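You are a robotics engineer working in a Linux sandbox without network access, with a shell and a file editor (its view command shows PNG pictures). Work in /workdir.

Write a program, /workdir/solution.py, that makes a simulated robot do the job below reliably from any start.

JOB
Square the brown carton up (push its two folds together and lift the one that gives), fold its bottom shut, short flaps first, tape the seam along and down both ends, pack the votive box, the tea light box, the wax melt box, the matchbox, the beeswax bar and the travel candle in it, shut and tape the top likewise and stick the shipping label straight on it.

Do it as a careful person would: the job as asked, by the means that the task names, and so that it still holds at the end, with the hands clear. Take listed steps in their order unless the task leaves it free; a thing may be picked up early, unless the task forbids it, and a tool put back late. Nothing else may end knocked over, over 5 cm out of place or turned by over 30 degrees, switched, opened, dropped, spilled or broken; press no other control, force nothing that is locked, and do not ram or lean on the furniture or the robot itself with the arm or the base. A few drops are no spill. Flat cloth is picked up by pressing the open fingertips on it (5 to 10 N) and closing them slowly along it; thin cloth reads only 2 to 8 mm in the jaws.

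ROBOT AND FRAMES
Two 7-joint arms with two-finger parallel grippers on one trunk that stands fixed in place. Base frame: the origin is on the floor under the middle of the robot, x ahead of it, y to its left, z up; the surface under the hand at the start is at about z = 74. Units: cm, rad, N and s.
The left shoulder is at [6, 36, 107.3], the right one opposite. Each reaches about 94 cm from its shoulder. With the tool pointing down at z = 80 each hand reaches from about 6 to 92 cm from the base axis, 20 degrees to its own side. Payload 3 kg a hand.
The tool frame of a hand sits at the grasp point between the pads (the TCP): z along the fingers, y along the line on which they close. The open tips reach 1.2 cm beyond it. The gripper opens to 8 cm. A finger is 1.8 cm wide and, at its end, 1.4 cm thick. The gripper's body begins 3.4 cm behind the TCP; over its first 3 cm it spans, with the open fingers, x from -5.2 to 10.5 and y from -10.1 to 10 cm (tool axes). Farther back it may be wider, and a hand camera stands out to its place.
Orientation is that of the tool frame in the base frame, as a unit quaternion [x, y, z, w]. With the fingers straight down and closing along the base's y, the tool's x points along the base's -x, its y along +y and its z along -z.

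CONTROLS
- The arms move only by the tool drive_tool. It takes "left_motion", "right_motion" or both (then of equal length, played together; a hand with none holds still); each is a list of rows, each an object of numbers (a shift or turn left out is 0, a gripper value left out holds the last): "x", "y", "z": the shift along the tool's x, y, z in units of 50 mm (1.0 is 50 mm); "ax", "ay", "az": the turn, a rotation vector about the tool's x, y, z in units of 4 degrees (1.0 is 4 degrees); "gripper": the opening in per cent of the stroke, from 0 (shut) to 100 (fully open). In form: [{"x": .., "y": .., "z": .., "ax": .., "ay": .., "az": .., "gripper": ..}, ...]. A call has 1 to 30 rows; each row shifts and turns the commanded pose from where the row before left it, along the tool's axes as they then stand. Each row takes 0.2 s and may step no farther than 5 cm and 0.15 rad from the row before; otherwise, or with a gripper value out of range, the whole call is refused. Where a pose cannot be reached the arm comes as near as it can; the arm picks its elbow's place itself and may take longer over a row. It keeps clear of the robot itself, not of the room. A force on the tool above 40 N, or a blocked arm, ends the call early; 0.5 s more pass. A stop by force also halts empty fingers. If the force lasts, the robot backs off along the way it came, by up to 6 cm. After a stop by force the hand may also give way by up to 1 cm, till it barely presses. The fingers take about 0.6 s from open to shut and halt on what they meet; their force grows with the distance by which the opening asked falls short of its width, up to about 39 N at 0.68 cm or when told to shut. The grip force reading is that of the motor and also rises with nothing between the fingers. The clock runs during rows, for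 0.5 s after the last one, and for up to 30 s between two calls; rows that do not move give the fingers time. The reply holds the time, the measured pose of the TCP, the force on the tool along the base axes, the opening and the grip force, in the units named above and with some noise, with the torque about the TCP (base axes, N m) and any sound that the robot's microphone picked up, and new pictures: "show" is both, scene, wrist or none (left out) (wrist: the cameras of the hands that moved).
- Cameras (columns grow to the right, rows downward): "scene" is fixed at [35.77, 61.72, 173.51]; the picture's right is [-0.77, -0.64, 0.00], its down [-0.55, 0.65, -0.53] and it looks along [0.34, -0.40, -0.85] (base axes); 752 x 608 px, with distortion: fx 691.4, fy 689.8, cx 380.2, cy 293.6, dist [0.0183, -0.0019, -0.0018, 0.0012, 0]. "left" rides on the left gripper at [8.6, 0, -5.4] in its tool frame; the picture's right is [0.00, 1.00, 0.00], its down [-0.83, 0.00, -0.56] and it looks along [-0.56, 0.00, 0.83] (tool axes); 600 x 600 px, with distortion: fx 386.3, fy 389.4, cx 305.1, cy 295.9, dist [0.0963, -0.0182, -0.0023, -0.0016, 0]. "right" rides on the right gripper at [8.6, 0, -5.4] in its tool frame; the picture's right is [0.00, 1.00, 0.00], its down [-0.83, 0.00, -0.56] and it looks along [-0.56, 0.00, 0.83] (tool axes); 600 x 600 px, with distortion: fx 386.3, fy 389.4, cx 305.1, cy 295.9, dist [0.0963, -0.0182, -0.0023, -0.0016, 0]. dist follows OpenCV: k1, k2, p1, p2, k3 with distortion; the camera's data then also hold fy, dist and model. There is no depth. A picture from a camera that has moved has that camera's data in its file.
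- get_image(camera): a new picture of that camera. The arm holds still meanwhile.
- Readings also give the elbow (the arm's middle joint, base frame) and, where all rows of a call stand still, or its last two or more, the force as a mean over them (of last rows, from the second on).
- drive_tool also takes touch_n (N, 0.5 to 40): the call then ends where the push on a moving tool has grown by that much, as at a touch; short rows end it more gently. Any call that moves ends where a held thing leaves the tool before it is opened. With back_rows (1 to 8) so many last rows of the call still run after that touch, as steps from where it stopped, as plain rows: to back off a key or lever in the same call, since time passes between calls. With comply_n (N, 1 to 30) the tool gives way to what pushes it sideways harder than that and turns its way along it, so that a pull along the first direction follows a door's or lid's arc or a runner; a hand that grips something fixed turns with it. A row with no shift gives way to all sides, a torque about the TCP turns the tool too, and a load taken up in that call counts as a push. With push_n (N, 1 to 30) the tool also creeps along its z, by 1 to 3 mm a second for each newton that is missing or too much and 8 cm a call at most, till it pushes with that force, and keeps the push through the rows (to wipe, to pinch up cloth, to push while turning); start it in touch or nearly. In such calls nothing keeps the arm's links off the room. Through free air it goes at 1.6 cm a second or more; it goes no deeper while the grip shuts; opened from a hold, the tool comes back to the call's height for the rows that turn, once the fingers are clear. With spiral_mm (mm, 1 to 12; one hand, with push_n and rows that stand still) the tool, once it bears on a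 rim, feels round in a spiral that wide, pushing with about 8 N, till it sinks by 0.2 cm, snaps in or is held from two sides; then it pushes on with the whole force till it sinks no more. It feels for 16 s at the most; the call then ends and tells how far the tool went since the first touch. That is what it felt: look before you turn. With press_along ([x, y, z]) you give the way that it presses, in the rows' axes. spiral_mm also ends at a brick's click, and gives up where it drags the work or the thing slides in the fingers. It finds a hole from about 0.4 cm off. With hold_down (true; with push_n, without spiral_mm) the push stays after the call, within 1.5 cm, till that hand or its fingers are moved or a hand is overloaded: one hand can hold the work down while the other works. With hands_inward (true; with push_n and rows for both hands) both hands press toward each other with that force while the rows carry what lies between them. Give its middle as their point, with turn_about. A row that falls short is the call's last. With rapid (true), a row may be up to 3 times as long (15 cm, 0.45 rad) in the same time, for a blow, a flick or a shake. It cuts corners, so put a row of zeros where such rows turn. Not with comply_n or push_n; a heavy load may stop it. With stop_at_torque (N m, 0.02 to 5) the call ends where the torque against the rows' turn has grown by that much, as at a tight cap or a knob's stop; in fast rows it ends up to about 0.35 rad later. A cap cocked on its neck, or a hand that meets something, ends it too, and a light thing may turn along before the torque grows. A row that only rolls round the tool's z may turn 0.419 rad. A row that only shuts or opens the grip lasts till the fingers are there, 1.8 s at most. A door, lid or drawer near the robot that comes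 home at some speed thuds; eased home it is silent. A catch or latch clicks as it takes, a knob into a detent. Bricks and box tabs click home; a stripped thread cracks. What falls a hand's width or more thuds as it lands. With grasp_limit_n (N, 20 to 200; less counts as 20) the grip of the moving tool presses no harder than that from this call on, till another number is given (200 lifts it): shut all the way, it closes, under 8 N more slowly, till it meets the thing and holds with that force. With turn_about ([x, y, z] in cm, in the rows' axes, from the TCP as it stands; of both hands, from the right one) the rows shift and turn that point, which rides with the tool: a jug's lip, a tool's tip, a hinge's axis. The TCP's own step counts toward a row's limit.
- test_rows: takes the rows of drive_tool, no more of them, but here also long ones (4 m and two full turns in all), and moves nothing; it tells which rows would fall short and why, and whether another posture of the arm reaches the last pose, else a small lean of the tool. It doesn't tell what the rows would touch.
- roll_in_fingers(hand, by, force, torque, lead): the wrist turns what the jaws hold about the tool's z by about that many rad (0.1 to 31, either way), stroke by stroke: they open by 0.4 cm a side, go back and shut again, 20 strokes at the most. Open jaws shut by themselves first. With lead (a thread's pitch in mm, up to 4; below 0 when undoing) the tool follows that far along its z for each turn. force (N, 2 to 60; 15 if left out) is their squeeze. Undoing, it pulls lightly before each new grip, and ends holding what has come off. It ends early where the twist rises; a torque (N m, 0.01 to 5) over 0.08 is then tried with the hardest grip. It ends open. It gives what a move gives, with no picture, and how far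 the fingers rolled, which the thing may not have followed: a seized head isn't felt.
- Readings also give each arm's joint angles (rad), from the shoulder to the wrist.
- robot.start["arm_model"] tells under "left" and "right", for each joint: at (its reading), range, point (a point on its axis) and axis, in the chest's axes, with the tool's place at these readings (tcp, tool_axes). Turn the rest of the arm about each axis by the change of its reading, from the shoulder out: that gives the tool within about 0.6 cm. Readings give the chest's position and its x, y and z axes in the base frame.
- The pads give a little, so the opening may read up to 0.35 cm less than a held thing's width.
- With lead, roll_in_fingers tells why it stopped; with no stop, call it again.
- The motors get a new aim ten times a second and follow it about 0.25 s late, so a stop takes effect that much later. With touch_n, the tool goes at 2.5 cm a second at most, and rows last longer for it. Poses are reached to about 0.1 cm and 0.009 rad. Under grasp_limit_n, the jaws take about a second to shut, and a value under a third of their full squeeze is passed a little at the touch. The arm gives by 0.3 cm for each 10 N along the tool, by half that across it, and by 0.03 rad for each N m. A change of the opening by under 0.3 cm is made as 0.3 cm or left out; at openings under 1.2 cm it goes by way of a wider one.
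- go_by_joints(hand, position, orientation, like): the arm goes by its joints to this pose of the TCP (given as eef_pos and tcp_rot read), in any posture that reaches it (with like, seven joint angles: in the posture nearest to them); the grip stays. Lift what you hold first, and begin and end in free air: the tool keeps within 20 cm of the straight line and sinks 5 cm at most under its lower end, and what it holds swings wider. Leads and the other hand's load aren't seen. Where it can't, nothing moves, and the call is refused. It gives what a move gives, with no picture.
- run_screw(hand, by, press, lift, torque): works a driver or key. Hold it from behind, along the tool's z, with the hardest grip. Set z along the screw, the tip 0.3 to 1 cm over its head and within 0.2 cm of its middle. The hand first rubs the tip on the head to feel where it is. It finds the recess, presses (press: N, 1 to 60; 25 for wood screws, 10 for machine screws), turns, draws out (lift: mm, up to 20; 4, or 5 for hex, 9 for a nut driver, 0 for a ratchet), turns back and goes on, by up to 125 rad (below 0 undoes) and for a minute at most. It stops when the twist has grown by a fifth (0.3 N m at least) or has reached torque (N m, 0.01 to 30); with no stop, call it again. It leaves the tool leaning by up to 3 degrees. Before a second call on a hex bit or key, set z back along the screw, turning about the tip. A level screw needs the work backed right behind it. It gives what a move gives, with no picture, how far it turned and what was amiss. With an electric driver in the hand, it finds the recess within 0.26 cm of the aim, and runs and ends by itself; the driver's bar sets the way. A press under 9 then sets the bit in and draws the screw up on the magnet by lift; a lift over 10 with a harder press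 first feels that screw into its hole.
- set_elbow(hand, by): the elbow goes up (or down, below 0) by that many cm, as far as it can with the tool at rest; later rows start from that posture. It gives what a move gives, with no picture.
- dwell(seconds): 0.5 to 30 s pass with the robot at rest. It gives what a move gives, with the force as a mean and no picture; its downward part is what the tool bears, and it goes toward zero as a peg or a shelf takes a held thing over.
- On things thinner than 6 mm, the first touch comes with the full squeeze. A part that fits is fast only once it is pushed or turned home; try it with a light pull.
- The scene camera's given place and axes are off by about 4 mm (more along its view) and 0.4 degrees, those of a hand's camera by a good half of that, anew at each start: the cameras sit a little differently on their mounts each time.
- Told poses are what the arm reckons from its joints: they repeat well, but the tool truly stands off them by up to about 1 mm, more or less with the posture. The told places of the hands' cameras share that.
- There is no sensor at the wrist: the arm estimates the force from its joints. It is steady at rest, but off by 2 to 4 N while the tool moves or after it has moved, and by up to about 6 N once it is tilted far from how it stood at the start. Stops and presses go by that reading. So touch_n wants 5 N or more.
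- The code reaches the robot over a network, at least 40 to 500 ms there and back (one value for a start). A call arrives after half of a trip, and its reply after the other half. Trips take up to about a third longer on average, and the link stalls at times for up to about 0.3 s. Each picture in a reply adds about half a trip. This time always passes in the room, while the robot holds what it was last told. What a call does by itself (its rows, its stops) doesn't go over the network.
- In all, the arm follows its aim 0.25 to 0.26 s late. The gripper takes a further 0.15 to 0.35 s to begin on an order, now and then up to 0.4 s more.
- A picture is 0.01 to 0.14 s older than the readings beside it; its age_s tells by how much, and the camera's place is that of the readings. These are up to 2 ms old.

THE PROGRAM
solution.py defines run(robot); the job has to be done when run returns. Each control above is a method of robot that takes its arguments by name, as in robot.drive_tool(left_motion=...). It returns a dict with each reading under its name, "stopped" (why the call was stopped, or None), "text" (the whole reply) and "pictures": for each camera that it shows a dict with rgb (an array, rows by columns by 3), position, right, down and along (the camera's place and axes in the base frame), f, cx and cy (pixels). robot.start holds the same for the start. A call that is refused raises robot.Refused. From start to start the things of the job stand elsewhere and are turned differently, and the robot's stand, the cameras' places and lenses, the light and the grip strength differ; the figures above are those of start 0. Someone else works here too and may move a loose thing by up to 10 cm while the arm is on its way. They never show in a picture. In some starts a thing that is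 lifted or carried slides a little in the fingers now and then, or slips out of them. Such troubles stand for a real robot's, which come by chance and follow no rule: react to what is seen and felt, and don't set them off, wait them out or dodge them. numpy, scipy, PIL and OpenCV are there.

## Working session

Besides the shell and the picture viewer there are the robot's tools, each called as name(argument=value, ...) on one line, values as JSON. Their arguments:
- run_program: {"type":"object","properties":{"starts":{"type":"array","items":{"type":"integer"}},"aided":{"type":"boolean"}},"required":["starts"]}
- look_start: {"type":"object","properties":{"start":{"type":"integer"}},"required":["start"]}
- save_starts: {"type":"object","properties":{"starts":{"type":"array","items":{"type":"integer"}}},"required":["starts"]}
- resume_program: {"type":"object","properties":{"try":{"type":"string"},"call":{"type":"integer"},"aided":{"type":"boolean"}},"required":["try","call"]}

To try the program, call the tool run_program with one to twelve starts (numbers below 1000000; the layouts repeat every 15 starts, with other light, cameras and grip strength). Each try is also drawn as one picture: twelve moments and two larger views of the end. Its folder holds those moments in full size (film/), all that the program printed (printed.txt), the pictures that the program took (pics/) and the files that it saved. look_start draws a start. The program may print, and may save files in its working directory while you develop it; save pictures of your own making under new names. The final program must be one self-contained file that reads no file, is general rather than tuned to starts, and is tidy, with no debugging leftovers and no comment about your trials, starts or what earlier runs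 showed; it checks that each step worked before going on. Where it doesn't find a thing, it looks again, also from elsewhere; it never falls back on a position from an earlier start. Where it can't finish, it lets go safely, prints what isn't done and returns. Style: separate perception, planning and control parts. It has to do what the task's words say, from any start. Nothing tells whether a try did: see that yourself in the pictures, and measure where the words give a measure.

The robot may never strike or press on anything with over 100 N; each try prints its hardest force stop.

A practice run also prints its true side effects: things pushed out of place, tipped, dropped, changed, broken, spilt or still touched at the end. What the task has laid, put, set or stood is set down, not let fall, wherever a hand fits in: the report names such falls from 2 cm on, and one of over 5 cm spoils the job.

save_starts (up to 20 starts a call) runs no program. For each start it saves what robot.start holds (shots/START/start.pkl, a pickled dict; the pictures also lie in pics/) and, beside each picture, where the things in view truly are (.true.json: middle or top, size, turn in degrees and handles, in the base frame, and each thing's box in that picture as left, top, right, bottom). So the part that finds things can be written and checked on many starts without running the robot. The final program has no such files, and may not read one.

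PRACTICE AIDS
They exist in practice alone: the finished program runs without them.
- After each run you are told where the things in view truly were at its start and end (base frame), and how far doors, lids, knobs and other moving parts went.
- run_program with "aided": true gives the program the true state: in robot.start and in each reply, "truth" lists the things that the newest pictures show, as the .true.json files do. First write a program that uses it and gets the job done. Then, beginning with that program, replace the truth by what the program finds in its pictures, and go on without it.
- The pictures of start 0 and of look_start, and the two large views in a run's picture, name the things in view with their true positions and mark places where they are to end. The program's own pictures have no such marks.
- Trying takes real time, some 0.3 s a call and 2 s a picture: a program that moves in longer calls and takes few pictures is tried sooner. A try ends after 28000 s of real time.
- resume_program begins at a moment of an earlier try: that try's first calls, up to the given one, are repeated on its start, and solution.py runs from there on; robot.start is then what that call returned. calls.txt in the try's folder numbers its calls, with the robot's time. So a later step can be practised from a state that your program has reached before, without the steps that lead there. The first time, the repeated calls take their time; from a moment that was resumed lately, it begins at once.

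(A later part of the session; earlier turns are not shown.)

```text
start 83: the program ran to its end; ended at 1278 s after 572 calls; force stops 1, the hardest at 40 N; side effects: none; picture: runs/098_start83/film.png
truly, at the start (base frame, cm): brown carton middle [70.7, 8.7, 74.2], turned -88.0 degrees; votive box middle [75.4, 28.2, 76.1], turned 56.0 degrees; brown carton inside top [66.3, 8.6, 82.3], turned -88.0 degrees; tea light box middle [67.2, 37.4, 75.7], turned 21.0 degrees; wax melt box middle [88.6, 38.7, 75.4], turned 131.0 degrees; matchbox middle [83.6, 28.1, 74.9], turned 73.0 degrees; beeswax bar middle [89.6, 13.2, 75.1], turned -154.0 degrees; travel candle middle [61.5, 50.0, 75.8], turned -156.0 degrees; shipping label middle [76.7, -46.4, 81.5], turned -79.0 degrees; brown carton back bottom flap middle [62.1, -7.5, 75.1], turned to 0.0 degrees (shut 90.0, open 0.0); brown carton right bottom flap middle [62.5, -10.5, 74.5], turned to -0.0 degrees (shut 90.0, open 0.0); brown carton back wall middle [71.2, -7.3, 75.1], turned to 178.0 degrees (shut 90.0, open 0.0); brown carton right wall middle [71.3, -10.3, 74.5], turned to 2.0 degrees (shut 90.0, open 0.0); brown carton left bottom flap middle [61.9, 11.5, 74.8], turned to 0.0 degrees (shut 90.0, open 0.0); brown carton right top flap middle [80.0, -10.0, 74.5], turned to -0.0 degrees (shut 90.0, open 0.0); brown carton back top flap middle [80.3, -7.0, 75.1], turned to 0.0 degrees (shut 90.0, open 0.0)
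truly, at the end (base frame, cm): brown carton middle [62.7, 14.3, 79.2], turned -1.0 degrees; shipping label middle [63.8, 2.7, 84.5], turned -91.0 degrees; brown carton left top flap middle [55.8, 6.4, 83.9], turned to 90.0 degrees (shut 90.0, open 0.0); brown carton front top flap middle [62.7, 10.3, 84.3], turned to 90.3 degrees (shut 90.0, open 0.0); brown carton left wall middle [51.7, 6.3, 79.2], turned to 87.7 degrees (shut 90.0, open 0.0); brown carton back top flap middle [63.2, 2.0, 84.3], turned to 90.1 degrees (shut 90.0, open 0.0); brown carton right top flap middle [70.0, 5.9, 83.9], turned to 90.0 degrees (shut 90.0, open 0.0); brown carton front bottom flap middle [62.7, 10.3, 74.2], turned to 90.0 degrees (shut 90.0, open 0.0); brown carton back wall middle [63.1, -2.0, 79.2], turned to 92.3 degrees (shut 90.0, open 0.0); brown carton right wall middle [74.1, 6.0, 79.2], turned to 87.7 degrees (shut 90.0, open 0.0); brown carton back bottom flap middle [63.2, 2.0, 74.2], turned to 90.0 degrees (shut 90.0, open 0.0)
truly, parts that move: brown carton back bottom flap turns from 90 (shut) to 0 (open) degrees: 0 at the start, -2.5 to 90.3 on the way, 90 at the end; brown carton right bottom flap turns from 90 (shut) to 0 (open) degrees: -0 at the start, -0 to 121.3 on the way, 89.7 at the end; brown carton back wall turns from 90 (shut) to 0 (open) degrees: 178 at the start, 45.1 to 178 on the way, 92.3 at the end; brown carton right wall turns from 90 (shut) to 0 (open) degrees: 2 at the start, 2 to 134.9 on the way, 87.7 at the end; brown carton left bottom flap turns from 90 (shut) to 0 (open) degrees: 0 at the start, 0 to 121.8 on the way, 89.7 at the end; brown carton right top flap turns from 90 (shut) to 0 (open) degrees: -0 at the start, -0 to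 123.7 on the way, 90 at the end; brown carton back top flap turns from 90 (shut) to 0 (open) degrees: 0 at the start, -90.4 to 90.3 on the way, 90.1 at the end; brown carton front bottom flap turns from 90 (shut) to 0 (open) degrees: 0 at the start, -1.5 to 90.3 on the way, 90 at the end
Trying again: stopped in row 11 (right hand): the force on the tool passed its limit at 40 N (the readings are from after the stop); the commanded pose is now the measured one
Trying again: the goods are not where they were seen
The carton is packed, taped and labelled.

start 84: the program ran to its end; ended at 1063 s after 588 calls; force stops 0; side effects: none; picture: runs/098_start84/film.png
truly, at the start (base frame, cm): brown carton middle [72.4, 9.9, 74.2], turned -88.0 degrees; votive box middle [57.7, 26.8, 76.1], turned -109.0 degrees; brown carton inside top [67.9, 9.7, 82.3], turned -88.0 degrees; tea light box middle [72.0, 38.0, 75.7], turned -92.0 degrees; wax melt box middle [80.5, 40.4, 75.4], turned -44.0 degrees; matchbox middle [91.1, 33.8, 74.9], turned 81.0 degrees; beeswax bar middle [91.1, 16.7, 75.1], turned 94.0 degrees; travel candle middle [71.1, 47.2, 75.8], turned 75.0 degrees; shipping label middle [77.5, -44.0, 81.5], turned -90.0 degrees; vane wheel middle [35.0, 76.0, 80.6], turned 0.0 degrees; bell arm middle [24.0, 61.0, 77.5], turned 0.0 degrees; brown carton back bottom flap middle [63.9, -6.4, 75.1], turned to 0.0 degrees (shut 90.0, open 0.0); brown carton right bottom flap middle [64.4, -9.4, 74.5], turned to -0.0 degrees (shut 90.0, open 0.0); leaflet middle [9.0, 99.9, 89.5], turned 0.0 degrees; brown carton front bottom flap middle [63.3, 9.5, 74.2], turned to 0.0 degrees (shut 90.0, open 0.0); brown carton left bottom flap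 middle [63.6, 12.6, 74.8], turned to 0.0 degrees (shut 90.0, open 0.0)
truly, at the end (base frame, cm): brown carton middle [62.6, 16.5, 79.2], turned -1.0 degrees; shipping label middle [62.4, 5.0, 84.5], turned -91.0 degrees; brown carton left top flap middle [55.7, 8.6, 83.9], turned to 90.0 degrees (shut 90.0, open 0.0); brown carton front top flap middle [62.6, 12.4, 84.3], turned to 90.3 degrees (shut 90.0, open 0.0); brown carton left wall middle [51.6, 8.5, 79.2], turned to 87.8 degrees (shut 90.0, open 0.0); brown carton back top flap middle [63.0, 4.2, 84.3], turned to 90.1 degrees (shut 90.0, open 0.0); brown carton right top flap middle [69.9, 8.1, 83.9], turned to 90.0 degrees (shut 90.0, open 0.0); brown carton front bottom flap middle [62.6, 12.4, 74.2], turned to 90.0 degrees (shut 90.0, open 0.0); brown carton back wall middle [63.0, 0.1, 79.2], turned to 92.2 degrees (shut 90.0, open 0.0); brown carton right wall middle [74.0, 8.2, 79.2], turned to 87.8 degrees (shut 90.0, open 0.0); brown carton back bottom flap middle [63.0, 4.2, 74.2], turned to 90.0 degrees (shut 90.0, open 0.0)
truly, parts that move: brown carton back bottom flap turns from 90 (shut) to 0 (open) degrees: 0 at the start, -2.6 to 90.3 on the way, 90 at the end; brown carton right bottom flap turns from 90 (shut) to 0 (open) degrees: -0 at the start, -0 to 115.7 on the way, 89.7 at the end; brown carton front bottom flap turns from 90 (shut) to 0 (open) degrees: 0 at the start, -1.5 to 90.3 on the way, 90 at the end; brown carton left bottom flap turns from 90 (shut) to 0 (open) degrees: 0 at the start, 0 to 112.1 on the way, 89.7 at the end; brown carton left wall turns from 90 (shut) to 0 (open) degrees: 2 at the start, 2 to 109.1 on the way, 87.8 at the end; brown carton left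 top flap turns from 90 (shut) to 0 (open) degrees: 0 at the start, 0 to 114.4 on the way, 90 at the end; brown carton front top flap turns from 90 (shut) to 0 (open) degrees: 0 at the start, -90.1 to 90.3 on the way, 90.3 at the end; brown carton back top flap turns from 90 (shut) to 0 (open) degrees: 0 at the start, -89.8 to 90.3 on the way, 90.1 at the end
The carton is packed, taped and labelled.

start 85: the program ran to its end; ended at 1169 s after 566 calls; force stops 0; side effects: none; picture: runs/098_start85/film.png
truly, at the start (base frame, cm): brown carton middle [73.0, 18.0, 74.2], turned -90.0 degrees; votive box middle [63.5, 42.0, 76.1], turned 167.0 degrees; brown carton inside top [68.5, 18.0, 82.3], turned -90.0 degrees; tea light box middle [75.0, 38.0, 75.7], turned -59.0 degrees; wax melt box middle [88.9, 46.8, 75.4], turned -88.0 degrees; matchbox middle [90.4, 14.2, 74.9], turned -41.0 degrees; beeswax bar middle [81.7, 48.4, 75.1], turned 114.0 degrees; travel candle middle [55.8, 43.9, 75.8], turned -68.0 degrees; shipping label middle [77.5, -34.0, 81.5], turned -90.0 degrees; brown carton back bottom flap middle [63.9, 2.0, 75.1], turned to 0.0 degrees (shut 90.0, open 0.0); brown carton right bottom flap middle [64.3, -1.0, 74.5], turned to -0.0 degrees (shut 90.0, open 0.0); brown carton right wall middle [73.0, -1.0, 74.5], turned to 2.0 degrees (shut 90.0, open 0.0); brown carton back wall middle [73.0, 2.0, 75.1], turned to 178.0 degrees (shut 90.0, open 0.0); brown carton front bottom flap middle [63.9, 18.0, 74.2], turned to 0.0 degrees (shut 90.0, open 0.0); red tape gun middle [73.9, -19.1, 76.9], turned 10.0 degrees; brown carton left bottom flap middle [64.3, 21.0, 74.8], turned to 0.0 degrees (shut 90.0, open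 0.0)
truly, at the end (base frame, cm): brown carton middle [62.7, 14.9, 79.2], turned -3.0 degrees; shipping label middle [62.3, 3.2, 84.5], turned -93.0 degrees; brown carton left top flap middle [55.4, 7.2, 83.9], turned to 90.0 degrees (shut 90.0, open 0.0); brown carton front top flap middle [62.5, 10.9, 84.3], turned to 90.3 degrees (shut 90.0, open 0.0); brown carton left wall middle [51.3, 7.3, 79.2], turned to 88.7 degrees (shut 90.0, open 0.0); brown carton back top flap middle [62.4, 2.6, 84.3], turned to 90.1 degrees (shut 90.0, open 0.0); brown carton right top flap middle [69.6, 6.3, 83.9], turned to 90.0 degrees (shut 90.0, open 0.0); brown carton front bottom flap middle [62.5, 10.9, 74.2], turned to 90.0 degrees (shut 90.0, open 0.0); brown carton back wall middle [62.2, -1.4, 79.2], turned to 91.3 degrees (shut 90.0, open 0.0); brown carton right wall middle [73.6, 6.2, 79.2], turned to 88.7 degrees (shut 90.0, open 0.0); brown carton back bottom flap middle [62.4, 2.6, 74.2], turned to 90.0 degrees (shut 90.0, open 0.0)
truly, parts that move: brown carton back bottom flap turns from 90 (shut) to 0 (open) degrees: 0 at the start, -3.6 to 90.3 on the way, 90 at the end; brown carton right bottom flap turns from 90 (shut) to 0 (open) degrees: -0 at the start, -0 to 119.2 on the way, 89.7 at the end; brown carton right wall turns from 90 (shut) to 0 (open) degrees: 2 at the start, 2 to 135 on the way, 88.7 at the end; brown carton back wall turns from 90 (shut) to 0 (open) degrees: 178 at the start, 45 to 178 on the way, 91.3 at the end; brown carton front bottom flap turns from 90 (shut) to 0 (open) degrees: 0 at the start, -1.5 to 90.3 on the way, 90 at the end; brown carton left bottom flap turns from 90 (shut) to 0 (open) degrees: 0 at the start, 0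 to 122.8 on the way, 89.7 at the end; brown carton left wall turns from 90 (shut) to 0 (open) degrees: 2 at the start, 2 to 108.9 on the way, 88.7 at the end; brown carton left top flap turns from 90 (shut) to 0 (open) degrees: 0 at the start, 0 to 118.7 on the way, 90 at the end
The carton is packed, taped and labelled.

start 86: the program ran to its end; ended at 1058 s after 538 calls; force stops 0; side effects: none; picture: runs/098_start86/film.png
truly, at the start (base frame, cm): brown carton middle [73.0, 13.0, 74.2], turned -90.0 degrees; votive box middle [64.1, 35.0, 76.1], turned 16.0 degrees; brown carton inside top [68.5, 13.0, 82.3], turned -90.0 degrees; tea light box middle [62.7, 51.4, 75.7], turned 135.0 degrees; wax melt box middle [85.7, 52.2, 75.4], turned 72.0 degrees; matchbox middle [72.9, 51.0, 74.9], turned -83.0 degrees; beeswax bar middle [76.0, 35.2, 75.1], turned -173.0 degrees; travel candle middle [84.7, 31.7, 75.8], turned 138.0 degrees; shipping label middle [77.5, -39.0, 81.5], turned -90.0 degrees; brown carton back bottom flap middle [63.9, -3.0, 75.1], turned to 0.0 degrees (shut 90.0, open 0.0); brown carton back wall middle [73.0, -3.0, 75.1], turned to 178.0 degrees (shut 90.0, open 0.0); red tape gun middle [73.9, -24.1, 76.9], turned 10.0 degrees; brown carton back top flap middle [82.1, -3.0, 75.1], turned to 0.0 degrees (shut 90.0, open 0.0); brown carton left bottom flap middle [64.3, 16.0, 74.8], turned to 0.0 degrees (shut 90.0, open 0.0); brown carton front bottom flap middle [63.9, 13.0, 74.2], turned to 0.0 degrees (shut 90.0, open 0.0); brown carton left wall middle [73.0, 16.0, 74.8], turned to 2.0 degrees (shut 90.0, open 0.0)
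truly, at the end (base frame, cm): brown carton middle [62.6, 16.1, 79.2], turned -1.0 degrees; shipping label middle [61.9, 4.9, 84.5], turned -92.0 degrees; brown carton left top flap middle [55.4, 8.1, 83.9], turned to 90.0 degrees (shut 90.0, open 0.0); brown carton front top flap middle [62.5, 12.0, 84.3], turned to 90.3 degrees (shut 90.0, open 0.0); brown carton left wall middle [51.3, 8.1, 79.2], turned to 89.1 degrees (shut 90.0, open 0.0); brown carton back top flap middle [62.5, 3.8, 84.3], turned to 90.1 degrees (shut 90.0, open 0.0); brown carton right top flap middle [69.6, 7.7, 83.9], turned to 90.0 degrees (shut 90.0, open 0.0); brown carton front bottom flap middle [62.5, 12.0, 74.2], turned to 90.0 degrees (shut 90.0, open 0.0); brown carton back wall middle [62.5, -0.3, 79.2], turned to 90.9 degrees (shut 90.0, open 0.0); brown carton right wall middle [73.7, 7.6, 79.2], turned to 89.1 degrees (shut 90.0, open 0.0); brown carton back bottom flap middle [62.5, 3.8, 74.2], turned to 90.0 degrees (shut 90.0, open 0.0)
truly, parts that move: brown carton back bottom flap turns from 90 (shut) to 0 (open) degrees: 0 at the start, -2.6 to 90.3 on the way, 90 at the end; brown carton back wall turns from 90 (shut) to 0 (open) degrees: 178 at the start, 45 to 178 on the way, 90.9 at the end; brown carton back top flap turns from 90 (shut) to 0 (open) degrees: 0 at the start, -90.9 to 90.3 on the way, 90.1 at the end; brown carton left bottom flap turns from 90 (shut) to 0 (open) degrees: 0 at the start, 0 to 114.5 on the way, 89.7 at the end; brown carton front bottom flap turns from 90 (shut) to 0 (open) degrees: 0 at the start, -1.5 to 90.3 on the way, 90 at the end; brown carton left wall turns from 90 (shut) to 0 (open) degrees: 2 at the start, 2 to 108 on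 the way, 89.1 at the end; brown carton right bottom flap turns from 90 (shut) to 0 (open) degrees: -0 at the start, -0 to 118.8 on the way, 89.8 at the end; brown carton left top flap turns from 90 (shut) to 0 (open) degrees: 0 at the start, 0 to 119.9 on the way, 90 at the end
Trying again: the label has stayed on the finger
The carton is packed, taped and labelled.

start 87: the program ran to its end; ended at 1598 s after 761 calls; force stops 0; side effects: none; picture: runs/098_start87/film.png
truly, at the start (base frame, cm): brown carton middle [72.7, 9.3, 74.2], turned -98.0 degrees; votive box middle [71.5, 46.7, 76.1], turned -11.0 degrees; tea light box middle [86.1, 34.2, 75.7], turned 169.0 degrees; wax melt box middle [83.6, 43.8, 75.4], turned 125.0 degrees; matchbox middle [91.7, 13.8, 74.9], turned -124.0 degrees; beeswax bar middle [89.8, 25.1, 75.1], turned 21.0 degrees; travel candle middle [58.8, 43.9, 75.8], turned 21.0 degrees; shipping label middle [77.5, -44.0, 81.5], turned -90.0 degrees; brown carton right bottom flap middle [61.3, -8.3, 74.5], turned to -0.0 degrees (shut 90.0, open 0.0); brown carton back bottom flap middle [61.3, -5.2, 75.1], turned to 0.0 degrees (shut 90.0, open 0.0); brown carton back wall middle [70.4, -6.6, 75.1], turned to 178.0 degrees (shut 90.0, open 0.0); red tape gun middle [73.9, -29.1, 76.9], turned 10.0 degrees; brown carton back top flap middle [79.4, -7.9, 75.1], turned to 0.0 degrees (shut 90.0, open 0.0); brown carton left bottom flap middle [64.4, 13.5, 74.8], turned to 0.0 degrees (shut 90.0, open 0.0); brown carton front bottom flap middle [63.6, 10.6, 74.2], turned to 0.0 degrees (shut 90.0, open 0.0); brown carton left wall middle [73.1, 12.2, 74.8], turned to 2.0 degrees (shut 90.0, open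 0.0)
truly, at the end (base frame, cm): brown carton middle [64.1, 16.2, 79.2], turned -1.0 degrees; shipping label middle [63.7, 4.8, 84.5], turned -92.0 degrees; brown carton left top flap middle [57.0, 8.3, 83.9], turned to 90.0 degrees (shut 90.0, open 0.0); brown carton front top flap middle [64.0, 12.1, 84.3], turned to 90.3 degrees (shut 90.0, open 0.0); brown carton left wall middle [53.0, 8.2, 79.2], turned to 88.4 degrees (shut 90.0, open 0.0); brown carton back top flap middle [64.3, 3.9, 84.3], turned to 90.1 degrees (shut 90.0, open 0.0); brown carton right top flap middle [71.3, 7.7, 83.9], turned to 90.0 degrees (shut 90.0, open 0.0); brown carton front bottom flap middle [64.0, 12.1, 74.2], turned to 90.0 degrees (shut 90.0, open 0.0); brown carton back wall middle [64.2, -0.2, 79.2], turned to 91.6 degrees (shut 90.0, open 0.0); brown carton right wall middle [75.3, 7.7, 79.2], turned to 88.4 degrees (shut 90.0, open 0.0); brown carton back bottom flap middle [64.3, 3.9, 74.2], turned to 90.0 degrees (shut 90.0, open 0.0)
truly, parts that move: brown carton right bottom flap turns from 90 (shut) to 0 (open) degrees: -0 at the start, -0 to 121.7 on the way, 89.7 at the end; brown carton back bottom flap turns from 90 (shut) to 0 (open) degrees: 0 at the start, -2.4 to 90.3 on the way, 90 at the end; brown carton back wall turns from 90 (shut) to 0 (open) degrees: 178 at the start, 45 to 178 on the way, 91.6 at the end; brown carton back top flap turns from 90 (shut) to 0 (open) degrees: 0 at the start, -90.4 to 90.3 on the way, 90.1 at the end; brown carton left bottom flap turns from 90 (shut) to 0 (open) degrees: 0 at the start, 0 to 119.6 on the way, 89.7 at the end; brown carton front bottom flap turns from 90 (shut) to 0 (open) degrees: 0 at the start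, -1.5 to 90.3 on the way, 90 at the end; brown carton left wall turns from 90 (shut) to 0 (open) degrees: 2 at the start, 2 to 135 on the way, 88.4 at the end; brown carton right wall turns from 90 (shut) to 0 (open) degrees: 2 at the start, 2 to 135 on the way, 88.4 at the end
The strip has torn on the way, or does not show on both end walls.
The strip has torn on the way, or does not show on both end walls.
Trying again: stopped in row 25 (right hand): the held thing left the tool; the commanded pose is now the measured one
Could not put it back: the gun has slipped out of the fingers
The carton is packed, taped and labelled.

start 88: the program ran to its end; ended at 989 s after 535 calls; force stops 0; side effects: none; picture: runs/098_start88/film.png
truly, at the start (base frame, cm): brown carton middle [64.2, 15.3, 74.2], turned -82.0 degrees; votive box middle [58.6, 44.3, 76.1], turned -99.0 degrees; brown carton inside top [59.8, 14.7, 82.3], turned -82.0 degrees; tea light box middle [72.5, 55.8, 75.7], turned 121.0 degrees; wax melt box middle [82.8, 26.6, 75.4], turned -94.0 degrees; matchbox middle [91.5, 50.8, 74.9], turned 168.0 degrees; beeswax bar middle [69.1, 42.1, 75.1], turned 102.0 degrees; travel candle middle [78.7, 40.8, 75.8], turned 153.0 degrees; shipping label middle [69.4, -37.1, 81.5], turned -117.0 degrees; brown carton back bottom flap middle [57.2, -1.7, 75.1], turned to 0.0 degrees (shut 90.0, open 0.0); brown carton back wall middle [66.3, -0.5, 75.1], turned to 178.0 degrees (shut 90.0, open 0.0); brown carton front bottom flap middle [55.1, 14.1, 74.2], turned to 0.0 degrees (shut 90.0, open 0.0); brown carton left bottom flap middle [55.1, 17.2, 74.8], turned to 0.0 degrees (shut 90.0, open 0.0); brown carton back top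 flap middle [75.3, 0.7, 75.1], turned to 0.0 degrees (shut 90.0, open 0.0); brown carton left wall middle [63.8, 18.3, 74.8], turned to 2.0 degrees (shut 90.0, open 0.0); brown carton front top flap middle [73.2, 16.5, 74.2], turned to 0.0 degrees (shut 90.0, open 0.0)
truly, at the end (base frame, cm): brown carton middle [62.0, 16.4, 79.2], turned 0.0 degrees; shipping label middle [61.9, 4.8, 84.5], turned -90.0 degrees; brown carton left top flap middle [55.2, 8.3, 83.9], turned to 90.0 degrees (shut 90.0, open 0.0); brown carton front top flap middle [62.0, 12.3, 84.3], turned to 90.3 degrees (shut 90.0, open 0.0); brown carton left wall middle [51.2, 8.2, 79.2], turned to 87.7 degrees (shut 90.0, open 0.0); brown carton back top flap middle [62.7, 4.1, 84.3], turned to 90.1 degrees (shut 90.0, open 0.0); brown carton right top flap middle [69.5, 8.1, 83.9], turned to 90.0 degrees (shut 90.0, open 0.0); brown carton front bottom flap middle [62.0, 12.3, 74.2], turned to 90.0 degrees (shut 90.0, open 0.0); brown carton back wall middle [62.7, 0.0, 79.2], turned to 92.3 degrees (shut 90.0, open 0.0); brown carton right wall middle [73.5, 8.2, 79.2], turned to 87.7 degrees (shut 90.0, open 0.0); brown carton back bottom flap middle [62.7, 4.1, 74.2], turned to 90.0 degrees (shut 90.0, open 0.0); label feeder middle [71.7, -38.3, 77.7], turned -117.0 degrees
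truly, parts that move: brown carton back bottom flap turns from 90 (shut) to 0 (open) degrees: 0 at the start, -2.6 to 90.3 on the way, 90 at the end; brown carton back wall turns from 90 (shut) to 0 (open) degrees: 178 at the start, 45 to 178 on the way, 92.3 at the end; brown carton front bottom flap turns from 90 (shut) to 0 (open) degrees: 0 at the start, -1.5 to 90.3 on the way, 90 at the end; brown carton left bottom flap turns from 90 (shut) to 0 (open) degrees: 0 at the start, 0 to 119 on the way, 89.7 at the end; brown carton back top flap turns from 90 (shut) to 0 (open) degrees: 0 at the start, -90.8 to 90.3 on the way, 90.1 at the end; brown carton left wall turns from 90 (shut) to 0 (open) degrees: 2 at the start, 2 to 109 on the way, 87.7 at the end; brown carton front top flap turns from 90 (shut) to 0 (open) degrees: 0 at the start, -90 to 90.3 on the way, 90.3 at the end; brown carton left top flap turns from 90 (shut) to 0 (open) degrees: 0 at the start, 0 to 118.7 on the way, 90 at the end
The carton is packed, taped and labelled.
```

```bash
cd /workdir; ls; ls dev | head -150; wc -l dev/[a-e]_*.py
```

```text
bak
dev
pics
runs
shots
solution.py
start0
__pycache__
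a.png
a_core.py
b.png
b_old.py
b_see.py
build.py
c_plan.py
clear.py
core.py
d_control.py
dbg.py
dbg2.py
dl
drift.py
e_job.py
ed.py
ends.py
final_v1.py
kin.py
last.py
layouts.py
lg
lib.py
m.png
m2.png
mock.py
mock_extra.py
mont.py
moves.py
p_.py
rp
stats.py
stats2.py
steps.py
steps_old.py
steps_v2.py
sum.py
t.py
t2.py
t3.py
t48.py
t59.py
t64.py
t73.py
t_goods.py
t_m.py
t_packed.py
t_tail.py
t_tow.py
t_tow2.py
tplan.py
tsee.py
tv.py
unused.py
x_crease.py
x_crease2.py
x_drop.py
x_label.py
x_press.py
x_roller.py
x_wall.py
   272 dev/a_core.py
   366 dev/b_old.py
   391 dev/b_see.py
   409 dev/c_plan.py
   669 dev/d_control.py
   537 dev/e_job.py
  2644 total
```

```bash
cd /workdir/dev; cat lg; ./lg 098 | cut -c1-260 | head -150
```

```text
#!/bin/bash
# lg RUN : compact logs
cd /workdir/runs; for d in $1*; do echo "== $d"; sed -E 's/ [0-9.-]+,[0-9.-]+T[0-9.-]+F[0-9-]+[rs]*//g; s/C[0-9]+ [0-9,-]+ s(8[6-9]|2); //g; s/\|touch; \|top; \|near; \|cut; /TAPED /; s/ \(the readings[^;]*;[^;]*//; s/; the commanded[^;]*//; s/the force on the tool passed its limit at/F/g; s/(tea|vot|tra|wax|mat|bee|gun)-?0\.[0-5]; //g; s/ label F[^;]*;//' $d/log.txt | tr '\n' ' ' | cut -c1-1800; echo; done
== 098_start77
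 [0] find: end 67.5;  [13] lay:  [13] square: drag [-8.  3.]; C51 66,-3,14 s44; sunk0.35; slid-0.2,-0.0; C75 66,-6,14 s81;  [75] stand: C79 66,-6,14 s81; C96 63,9,0 s80;  [96] shut: C100 62,9,-1 s80; ~|touch;w2.4rw2.4 |top; c-0.1 |near; P0 P3 |cut; whole1 tail

== 098_start78
 [0] find: end 57.5;  [12] lay: bee e0.0,-0.5,-0;  [31] square: drag [0. 3.]; C68 73,-5,9 s42; sunk0.30; sunk0.78; slid0.0,-0.0; C93 73,-8,8 s81;  [93] stand: C97 73,-8,9 s81; ~C117 63,8,-0 s80;  [117] shut: C121 63,8,-1 s80; ~|touch; |top; c-0.1 |near; P0 P4 

== 098_start79
 [0] find: end 57.5;  [12] lay:  [30] square: drag [-8.  0.]; C67 60,-16,-7 s44; sunk0.29; sunk0.75; slid-0.1,-0.1; C93 60,-17,-7 s80;  [93] stand: C97 60,-17,-7 s80; C113 63,8,-0 s80;  [113] shut: C117 63,8,-0 s80; ~|touch;w2.4w2.4r |top; c-0.1 |near; P-0 P3 

== 098_start80
 [0] find: end 68.0; C@12 q1.00 73.5,7.0,-0,2 e0.5,-0.0,-0,0;  [12] lay:  [33] square: C@37 q0.95 73.4,7.0,-0,3 e0.5,-0.0,-0,1; drag [-12.  -2.]; C@47 q0.86 61.7,5.1,-1,3 e0.5,-0.0,-1,1; C71 60,-7,-1 s44; sunk0.32; slid-0.1,-0.0; C95 60,-10,-0 s80;  [95] stand

== 098_start81
 [0] find: end 77.5;  [12] lay:  [47] square: drag [-2.  4.]; C85 62,8,2 s44; sunk0.34; slid-0.1,-0.1; C110 62,5,3 s82;  [110] stand: C114 62,5,3 s82; C132 61,13,-0 s81;  [132] shut: C136 61,13,-0 s81; |touch; |top; c0.1 |near; P-0 P3 |cut; whole1 tails[1, 1];

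== 098_start82
 [0] find: end 57.5;  [15] lay:  [54] square: drag [-4.  3.]; C91 66,-6,6 s43; sunk0.35; slid-0.2,-0.1; C116 67,-8,7 s80;  [116] stand: C120 67,-8,7 s80; C138 63,8,1 s79;  [138] shut: C142 63,8,1 s79; ~C@178 q0.98 63.4,8.0,-7,88,85,93,90,90 e-0.2,0.6,-0 th88 ;

== 098_start83
 [0] find: end 57.5;  [13] lay:  [33] square: drag [-6.  0.]; C72 66,-7,1 s44; sunk0.28; sunk0.78; slid-0.1,-0.1; !87 set_creases<square: stopped in row 11 (right hand): F 40 N;  FAILED@87 stopped in row 11 (right hand): the force on the tool passed its limit 

== 098_start84
 [0] find: end 57.5;  [11] lay:  [29] square: C57 67,-8,2 s43; sunk0.33; slid-0.1,-0.1; C82 67,-10,1 s80;  [82] stand: C86 67,-10,1 s80; C104 63,8,-0 s79;  [104] shut: C108 63,8,-0 s79; ~|touch; |top; c0.1 |near; P-0 P5 |cut; whole1 tails[1, 1];  [203] put:  [

== 098_start85
 [0] find: end 67.5;  [12] lay:  [51] square: drag [-4.  3.]; C88 67,-2,-1 s44; sunk0.34; slid-0.2,-0.2; C113 67,-4,-1 s81;  [113] stand: C117 67,-4,-1 s81; ~C136 63,8,-0 s80;  [136] shut: C140 63,8,0 s80; ~|touch; |top; c-0.0 |near; P1 P5 |cut; whole1 tails[1

== 098_start86
 [0] find: end 62.5;  [12] lay:  [12] square: drag [-10.   1.]; C50 60,-6,1 s42; sunk0.29; sunk0.76; slid-0.1,-0.0; C75 60,-8,1 s80;  [75] stand: C79 60,-8,1 s80; C96 63,8,-0 s80;  [96] shut: C100 63,8,-0 s80; ~|touch; |top; c0.0 |near; P1 P4 |cut; whole1 tail

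== 098_start87
 [0] find: gun e0.7,-0.3,0 q0.87; lab e0.6,-0.5,-1 q0.96; end 57.5;  [13] lay:  [52] square: drag [0. 2.]; C91 67,-5,-8 s43; sunk0.36; slid-0.2,-0.0; C115 66,-7,-8 s81;  [115] stand: C119 66,-7,-9 s81; C135 63,8,-1 s80;  [135] shut: C139 63,8,-1 s80; ~C@175 q1

== 098_start88
 [0] find: end 67.5;  [14] lay:  [32] square: C61 66,-3,6 s43; sunk0.36; slid-0.2,0.0; C85 67,-6,6 s81;  [85] stand: C89 67,-6,6 s81; C106 63,8,-0 s80;  [106] shut: C110 63,8,0 s80; ~|touch; |top; c0.0 |near; P0 P4 |cut; C@202 q0.86 62.8,7.5,-9,86,90,89,89,84 
```

```bash
cd /workdir/dev; ./lg 098_start80; ./lg 098_start87; ./lg 098_start77; ./lg 098_start83; ./lg 098_start78; ./lg 098_start88
```

```text
== 098_start80
 [0] find: end 68.0; C@12 q1.00 73.5,7.0,-0,2 e0.5,-0.0,-0,0;  [12] lay:  [33] square: C@37 q0.95 73.4,7.0,-0,3 e0.5,-0.0,-0,1; drag [-12.  -2.]; C@47 q0.86 61.7,5.1,-1,3 e0.5,-0.0,-1,1; C71 60,-7,-1 s44; sunk0.32; slid-0.1,-0.0; C95 60,-10,-0 s80;  [95] stand: C99 60,-10,-1 s80; C@115 q0.88 63.7,8.0,0,78,-1,2,0,-7 e0.5,0.1,0 th80 ;  [115] shut: C@119 q0.88 63.6,7.9,-0,78,-1,2,1,-8 e0.5,0.1,-0 th80 ; ~C@134 q0.70 64.0,8.1,-4,86,78,2,78,-3 e0.4,0.2,-0 th87 ; !146 set_jaw<shut_long_flaps<shut<shut_and_tape: right hand out of reach, approached as far as the arm can: row 1 (row 1: the arm can't take that pose from this posture; short by ; C@155 q0.82 63.9,8.3,-6,88,92,93,90,89 e0.2,0.8,0 th88 ; !165 approach<start_tape: stopped in row 13 (right hand): the held thing left the tool;  FAILED@165 stopped in row 13 (right hand): the held thing left the tool; the comm start_tape:2225 approach:1557 travel:1258;  L[61.7,7.8,93.8]F[-3,1,24]w7.9 R[81.0,5.2,105.8]F[0,3,0]w0.0;  FAILED@165 the gun has slipped out of the fingers put_gun_back:2214;  L[61.7,7.8,93.8]F[-3,1,24]w7.9 R[81.0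,5.2,105.8]F[0,3,0]w0.0; !166 rise<let_go<shut_and_tape: stopped in row 1 (right hand): the held thing left the tool; C@169 q0.71 63.9,8.3,-6,88,75,2,78,-23 e0.2,0.9,0 th88 ; gun@171 unseen; gun@173 unseen; gun@175 unseen; gun@177 unseen; stray 90,17,-125 n0;  FAILED@181 the tape gun lies out of reach start_tape:2222 pick_gun:2196;  L[61.7,7.8,93.8]F[-4,2,24]w7.9 R[80.4,-8.4,107.0]F[-1,0,0]w8.0; gun@184 unseen; gun@186 unseen; gun@188 unseen; gun@190 unseen; stray 90,17,-124 n0;  FAILED@194 the tape gun lies out of reach start_tape:2222 pick_gun:2196;  L[61.7,7.8,93.8]F[-4,3,25]w7.9 R[80.4,-8.5,107.1]F[-1,0,-1]w8.0; gun@196 unseen; gun@198 unseen; gun@200 unseen; gun@202 unseen; stray 90,17,-124 n0;  FAILE

== 098_start87
 [0] find: gun e0.7,-0.3,0 q0.87; lab e0.6,-0.5,-1 q0.96; end 57.5;  [13] lay:  [52] square: drag [0. 2.]; C91 67,-5,-8 s43; sunk0.36; slid-0.2,-0.0; C115 66,-7,-8 s81;  [115] stand: C119 66,-7,-9 s81; C135 63,8,-1 s80;  [135] shut: C139 63,8,-1 s80; ~C@175 q1.00 64.0,7.8,-5,88,85,91,90,86 e0.6,0.4,1 th88 ; |touch; |top; c0.1 |near; P-0 P5 |cut; whole0 tails[1, 1]; |touch; |top; c0.1 |near; P1 P2 |cut; whole0 tails[1, 1]; slide0.6,1q1.0; |touch; |top; c-0.2 |near; P1 P5 |cut; whole1 tails[1, 1];  [380] put: gun e0.6,-0.3,-0 q0.89;  [382] turn:  [406] pack: tea0.7; !470 set_down<pack_good<pack: stopped in row 11 (left hand): the arm was blocked (forearm on something outside);  [574] shut: C@618 q0.99 64.6,8.4,-1,91,83,87,90,92 e0.6,0.4,0 th88 ; !628 approach<start_tape: stopped in row 25 (right hand): the held thing left the tool;  FAILED@628 stopped in row 25 (right hand): the held thing left the tool; the comm start_tape:2225 approach:1556 move:1240;  L[61.7,7.7,85.9]F[-6,4,25]w8.0 R[73.0,-21.8,92.6]F[0,0,2]w0.0;  FAILED@628 the gun has slipped out of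 the fingers put_gun_back:2214;  L[61.7,7.7,85.9]F[-6,4,25]w8.0 R[73.0,-21.8,92.6]F[0,0,2]w0.0; C@634 q0.99 64.6,8.4,-1,91,84,87,90,92 e0.6,0.4,0 th88 ; stray 74,-18,-70 n11; |touch; |top; c0.1 |near; P1 P3 |cut; ~whole1 tails[1, 1];  [711] stick: lab e0.7,-0.5,-0 q0.98;  [748] get: ~label off [0.2 0.2 0. ] -0.8;  [758] put: gun e0.6,-0.3,0 q0.88; 

== 098_start77
 [0] find: end 67.5;  [13] lay:  [13] square: drag [-8.  3.]; C51 66,-3,14 s44; sunk0.35; slid-0.2,-0.0; C75 66,-6,14 s81;  [75] stand: C79 66,-6,14 s81; C96 63,9,0 s80;  [96] shut: C100 62,9,-1 s80; ~|touch;w2.4rw2.4 |top; c-0.1 |near; P0 P3 |cut; whole1 tails[1, 1];  [200] put:  [202] turn: confirm 0.79;  [226] pack:  FAILED@250 the goods are not where they were seen pack_good:2057 pick:1978;  L[83.2,35.2,84.4]F[1,-2,2]w8.0 R[44.0,-36.0,110.0]F[0,-1,0]w8.0;  FAILED@257 the goods are not where they were seen pack_good:2057 pick:1978;  L[83.1,35.0,84.3]F[1,-1,1]w8.0 R[44.0,-36.0,110.0]F[1,-1,0]w8.0;  FAILED@265 the goods are not where they were seen pack_good:2057 pick:1978;  L[83.2,35.1,84.4]F[2,0,1]w8.0 R[44.0,-36.0,110.0]F[0,-1,1]w8.0;  FAILED@272 the goods are not where they were seen pack_good:2057 pick:1978;  L[83.2,35.1,84.3]F[1,-1,1]w8.0 R[44.0,-36.0,110.0]F[1,-1,0]w8.0;  [418] shut: C@462 q1.00 60.9,9.5,0,92,82,88,90,93 e-0.5,0.2,0 th88 ; |touch;w2.4rw2.4 |top; c0.1 |near; P1 P5 |cut; ~C@520 q0.97 60.9,9.5,0,92,84,85,90,86 e-0.7,0.2,0 th88 ; whole1 tails[1, 1];  [525] stick: C@529 q0.98 60.9,9.5,0,92,85,85,90,87 e-0.7,0.2,0 th88 ; lab e-0.0,0.5,0 q0.95;  [562] get: ~C@570 q0.98 60.9,9.5,0,92,84,85,90,86 e-0.6,0.2,0 th88 ; label off [-0.2 -0.1  0. ] -0.2;  [572] put: 

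== 098_start83
 [0] find: end 57.5;  [13] lay:  [33] square: drag [-6.  0.]; C72 66,-7,1 s44; sunk0.28; sunk0.78; slid-0.1,-0.1; !87 set_creases<square: stopped in row 11 (right hand): F 40 N;  FAILED@87 stopped in row 11 (right hand): the force on the tool passed its limit square:2142 set_creases:1399 move:1240;  L[59.2,42.2,101.9]F[1,0,1]w0.0 R[65.4,3.0,86.5]F[0,-1,2]w4.0;  [98] stand:  [119] shut: ~|touch;w2.5rw2.5 |top; c0.1 |near; P2 P7 |cut; slide-0.4,-3q1.0; whole1 tails[1, 1];  [220] put:  [222] turn:  [246] pack:  FAILED@270 the goods are not where they were seen pack_good:2057 pick:1978;  L[66.1,37.0,84.3]F[1,0,0]w8.0 R[44.0,-36.0,110.0]F[0,1,2]w8.0;  [413] shut: ~|touch;w2.6rw2.6sr |top; c0.1 |near; P-1 P5 |cut; slide-0.5,-1q1.0; slide-0.3,-10q1.0; ~whole1 tails[1, 1];  [521] stick: lab e0.1,-0.5,0 q0.98;  [559] get: ~label off [0.4 0.  0. ] -0.1;  [569] put: 

== 098_start78
 [0] find: end 57.5;  [12] lay: bee e0.0,-0.5,-0;  [31] square: drag [0. 3.]; C68 73,-5,9 s42; sunk0.30; sunk0.78; slid0.0,-0.0; C93 73,-8,8 s81;  [93] stand: C97 73,-8,9 s81; ~C117 63,8,-0 s80;  [117] shut: C121 63,8,-1 s80; ~|touch; |top; c-0.1 |near; P0 P4 |cut; whole1 tails[1, 1];  [218] put:  [220] turn:  [244] pack: !380 carry<pack_good: stopped in row 5 (left hand): the held thing left the tool;  FAILED@380 stopped in row 5 (left hand): the held thing left the tool; the comman carry:1986 travel:1258;  L[61.6,48.5,92.4]F[-2,0,1]w2.4 R[44.0,-36.0,110.0]F[2,2,-1]w8.0;  FAILED@380 stopped in row 5 (left hand): the held thing left the tool; the comman pack_good:2060 carry:1986 travel:1258;  L[61.6,48.5,92.4]F[-2,0,1]w2.4 R[44.0,-36.0,110.0]F[2,2,-1]w8.0;  [449] shut: slide-4.5,7q0.9;  FAILED@504 the gun has slid in the fingers start_tape:2226;  L[61.0,7.4,85.9]F[-3,1,24]w8.0 R[81.0,6.3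,98.1]F[0,2,3]w2.4; slide-4.5,7q0.9; slide-4.7,-1q0.9; slide1.2,2q0.9;t |touch;w2.3w2.3  FAILED@545 no tape was laid on the far wall start_tape:2227;  L[61.0,7.4,85.9]F[-3,0,26]w8.0 R[77.0,6.4,103.9]F[2,2,-6]w2.2; slide1.1,2q0.9; slide0.8,-0q1.0; |touch; |top; c0.0 |near; P1 P7 |cut; ~whole1 tails[1, 1];  [624] stick:  [661] get: ~label off [ 0.1 -0.1  0. ] -0.4;  [671] put: 

== 098_start88
 [0] find: end 67.5;  [14] lay:  [32] square: C61 66,-3,6 s43; sunk0.36; slid-0.2,0.0; C85 67,-6,6 s81;  [85] stand: C89 67,-6,6 s81; C106 63,8,-0 s80;  [106] shut: C110 63,8,0 s80; ~|touch; |top; c0.0 |near; P0 P4 |cut; C@202 q0.86 62.8,7.5,-9,86,90,89,89,84 e-0.5,0.1,-1 th88 ; whole1 tails[1, 1];  [206] put:  [208] turn:  [233] pack:  [378] shut: ~|touch; |top; c0.0 |near; P2 P4 |cut; ~whole1 tails[1, 1];  [486] stick:  [522] get: ~label off [-0.3  0.2  0. ] -0.4;  [532] put: 
```

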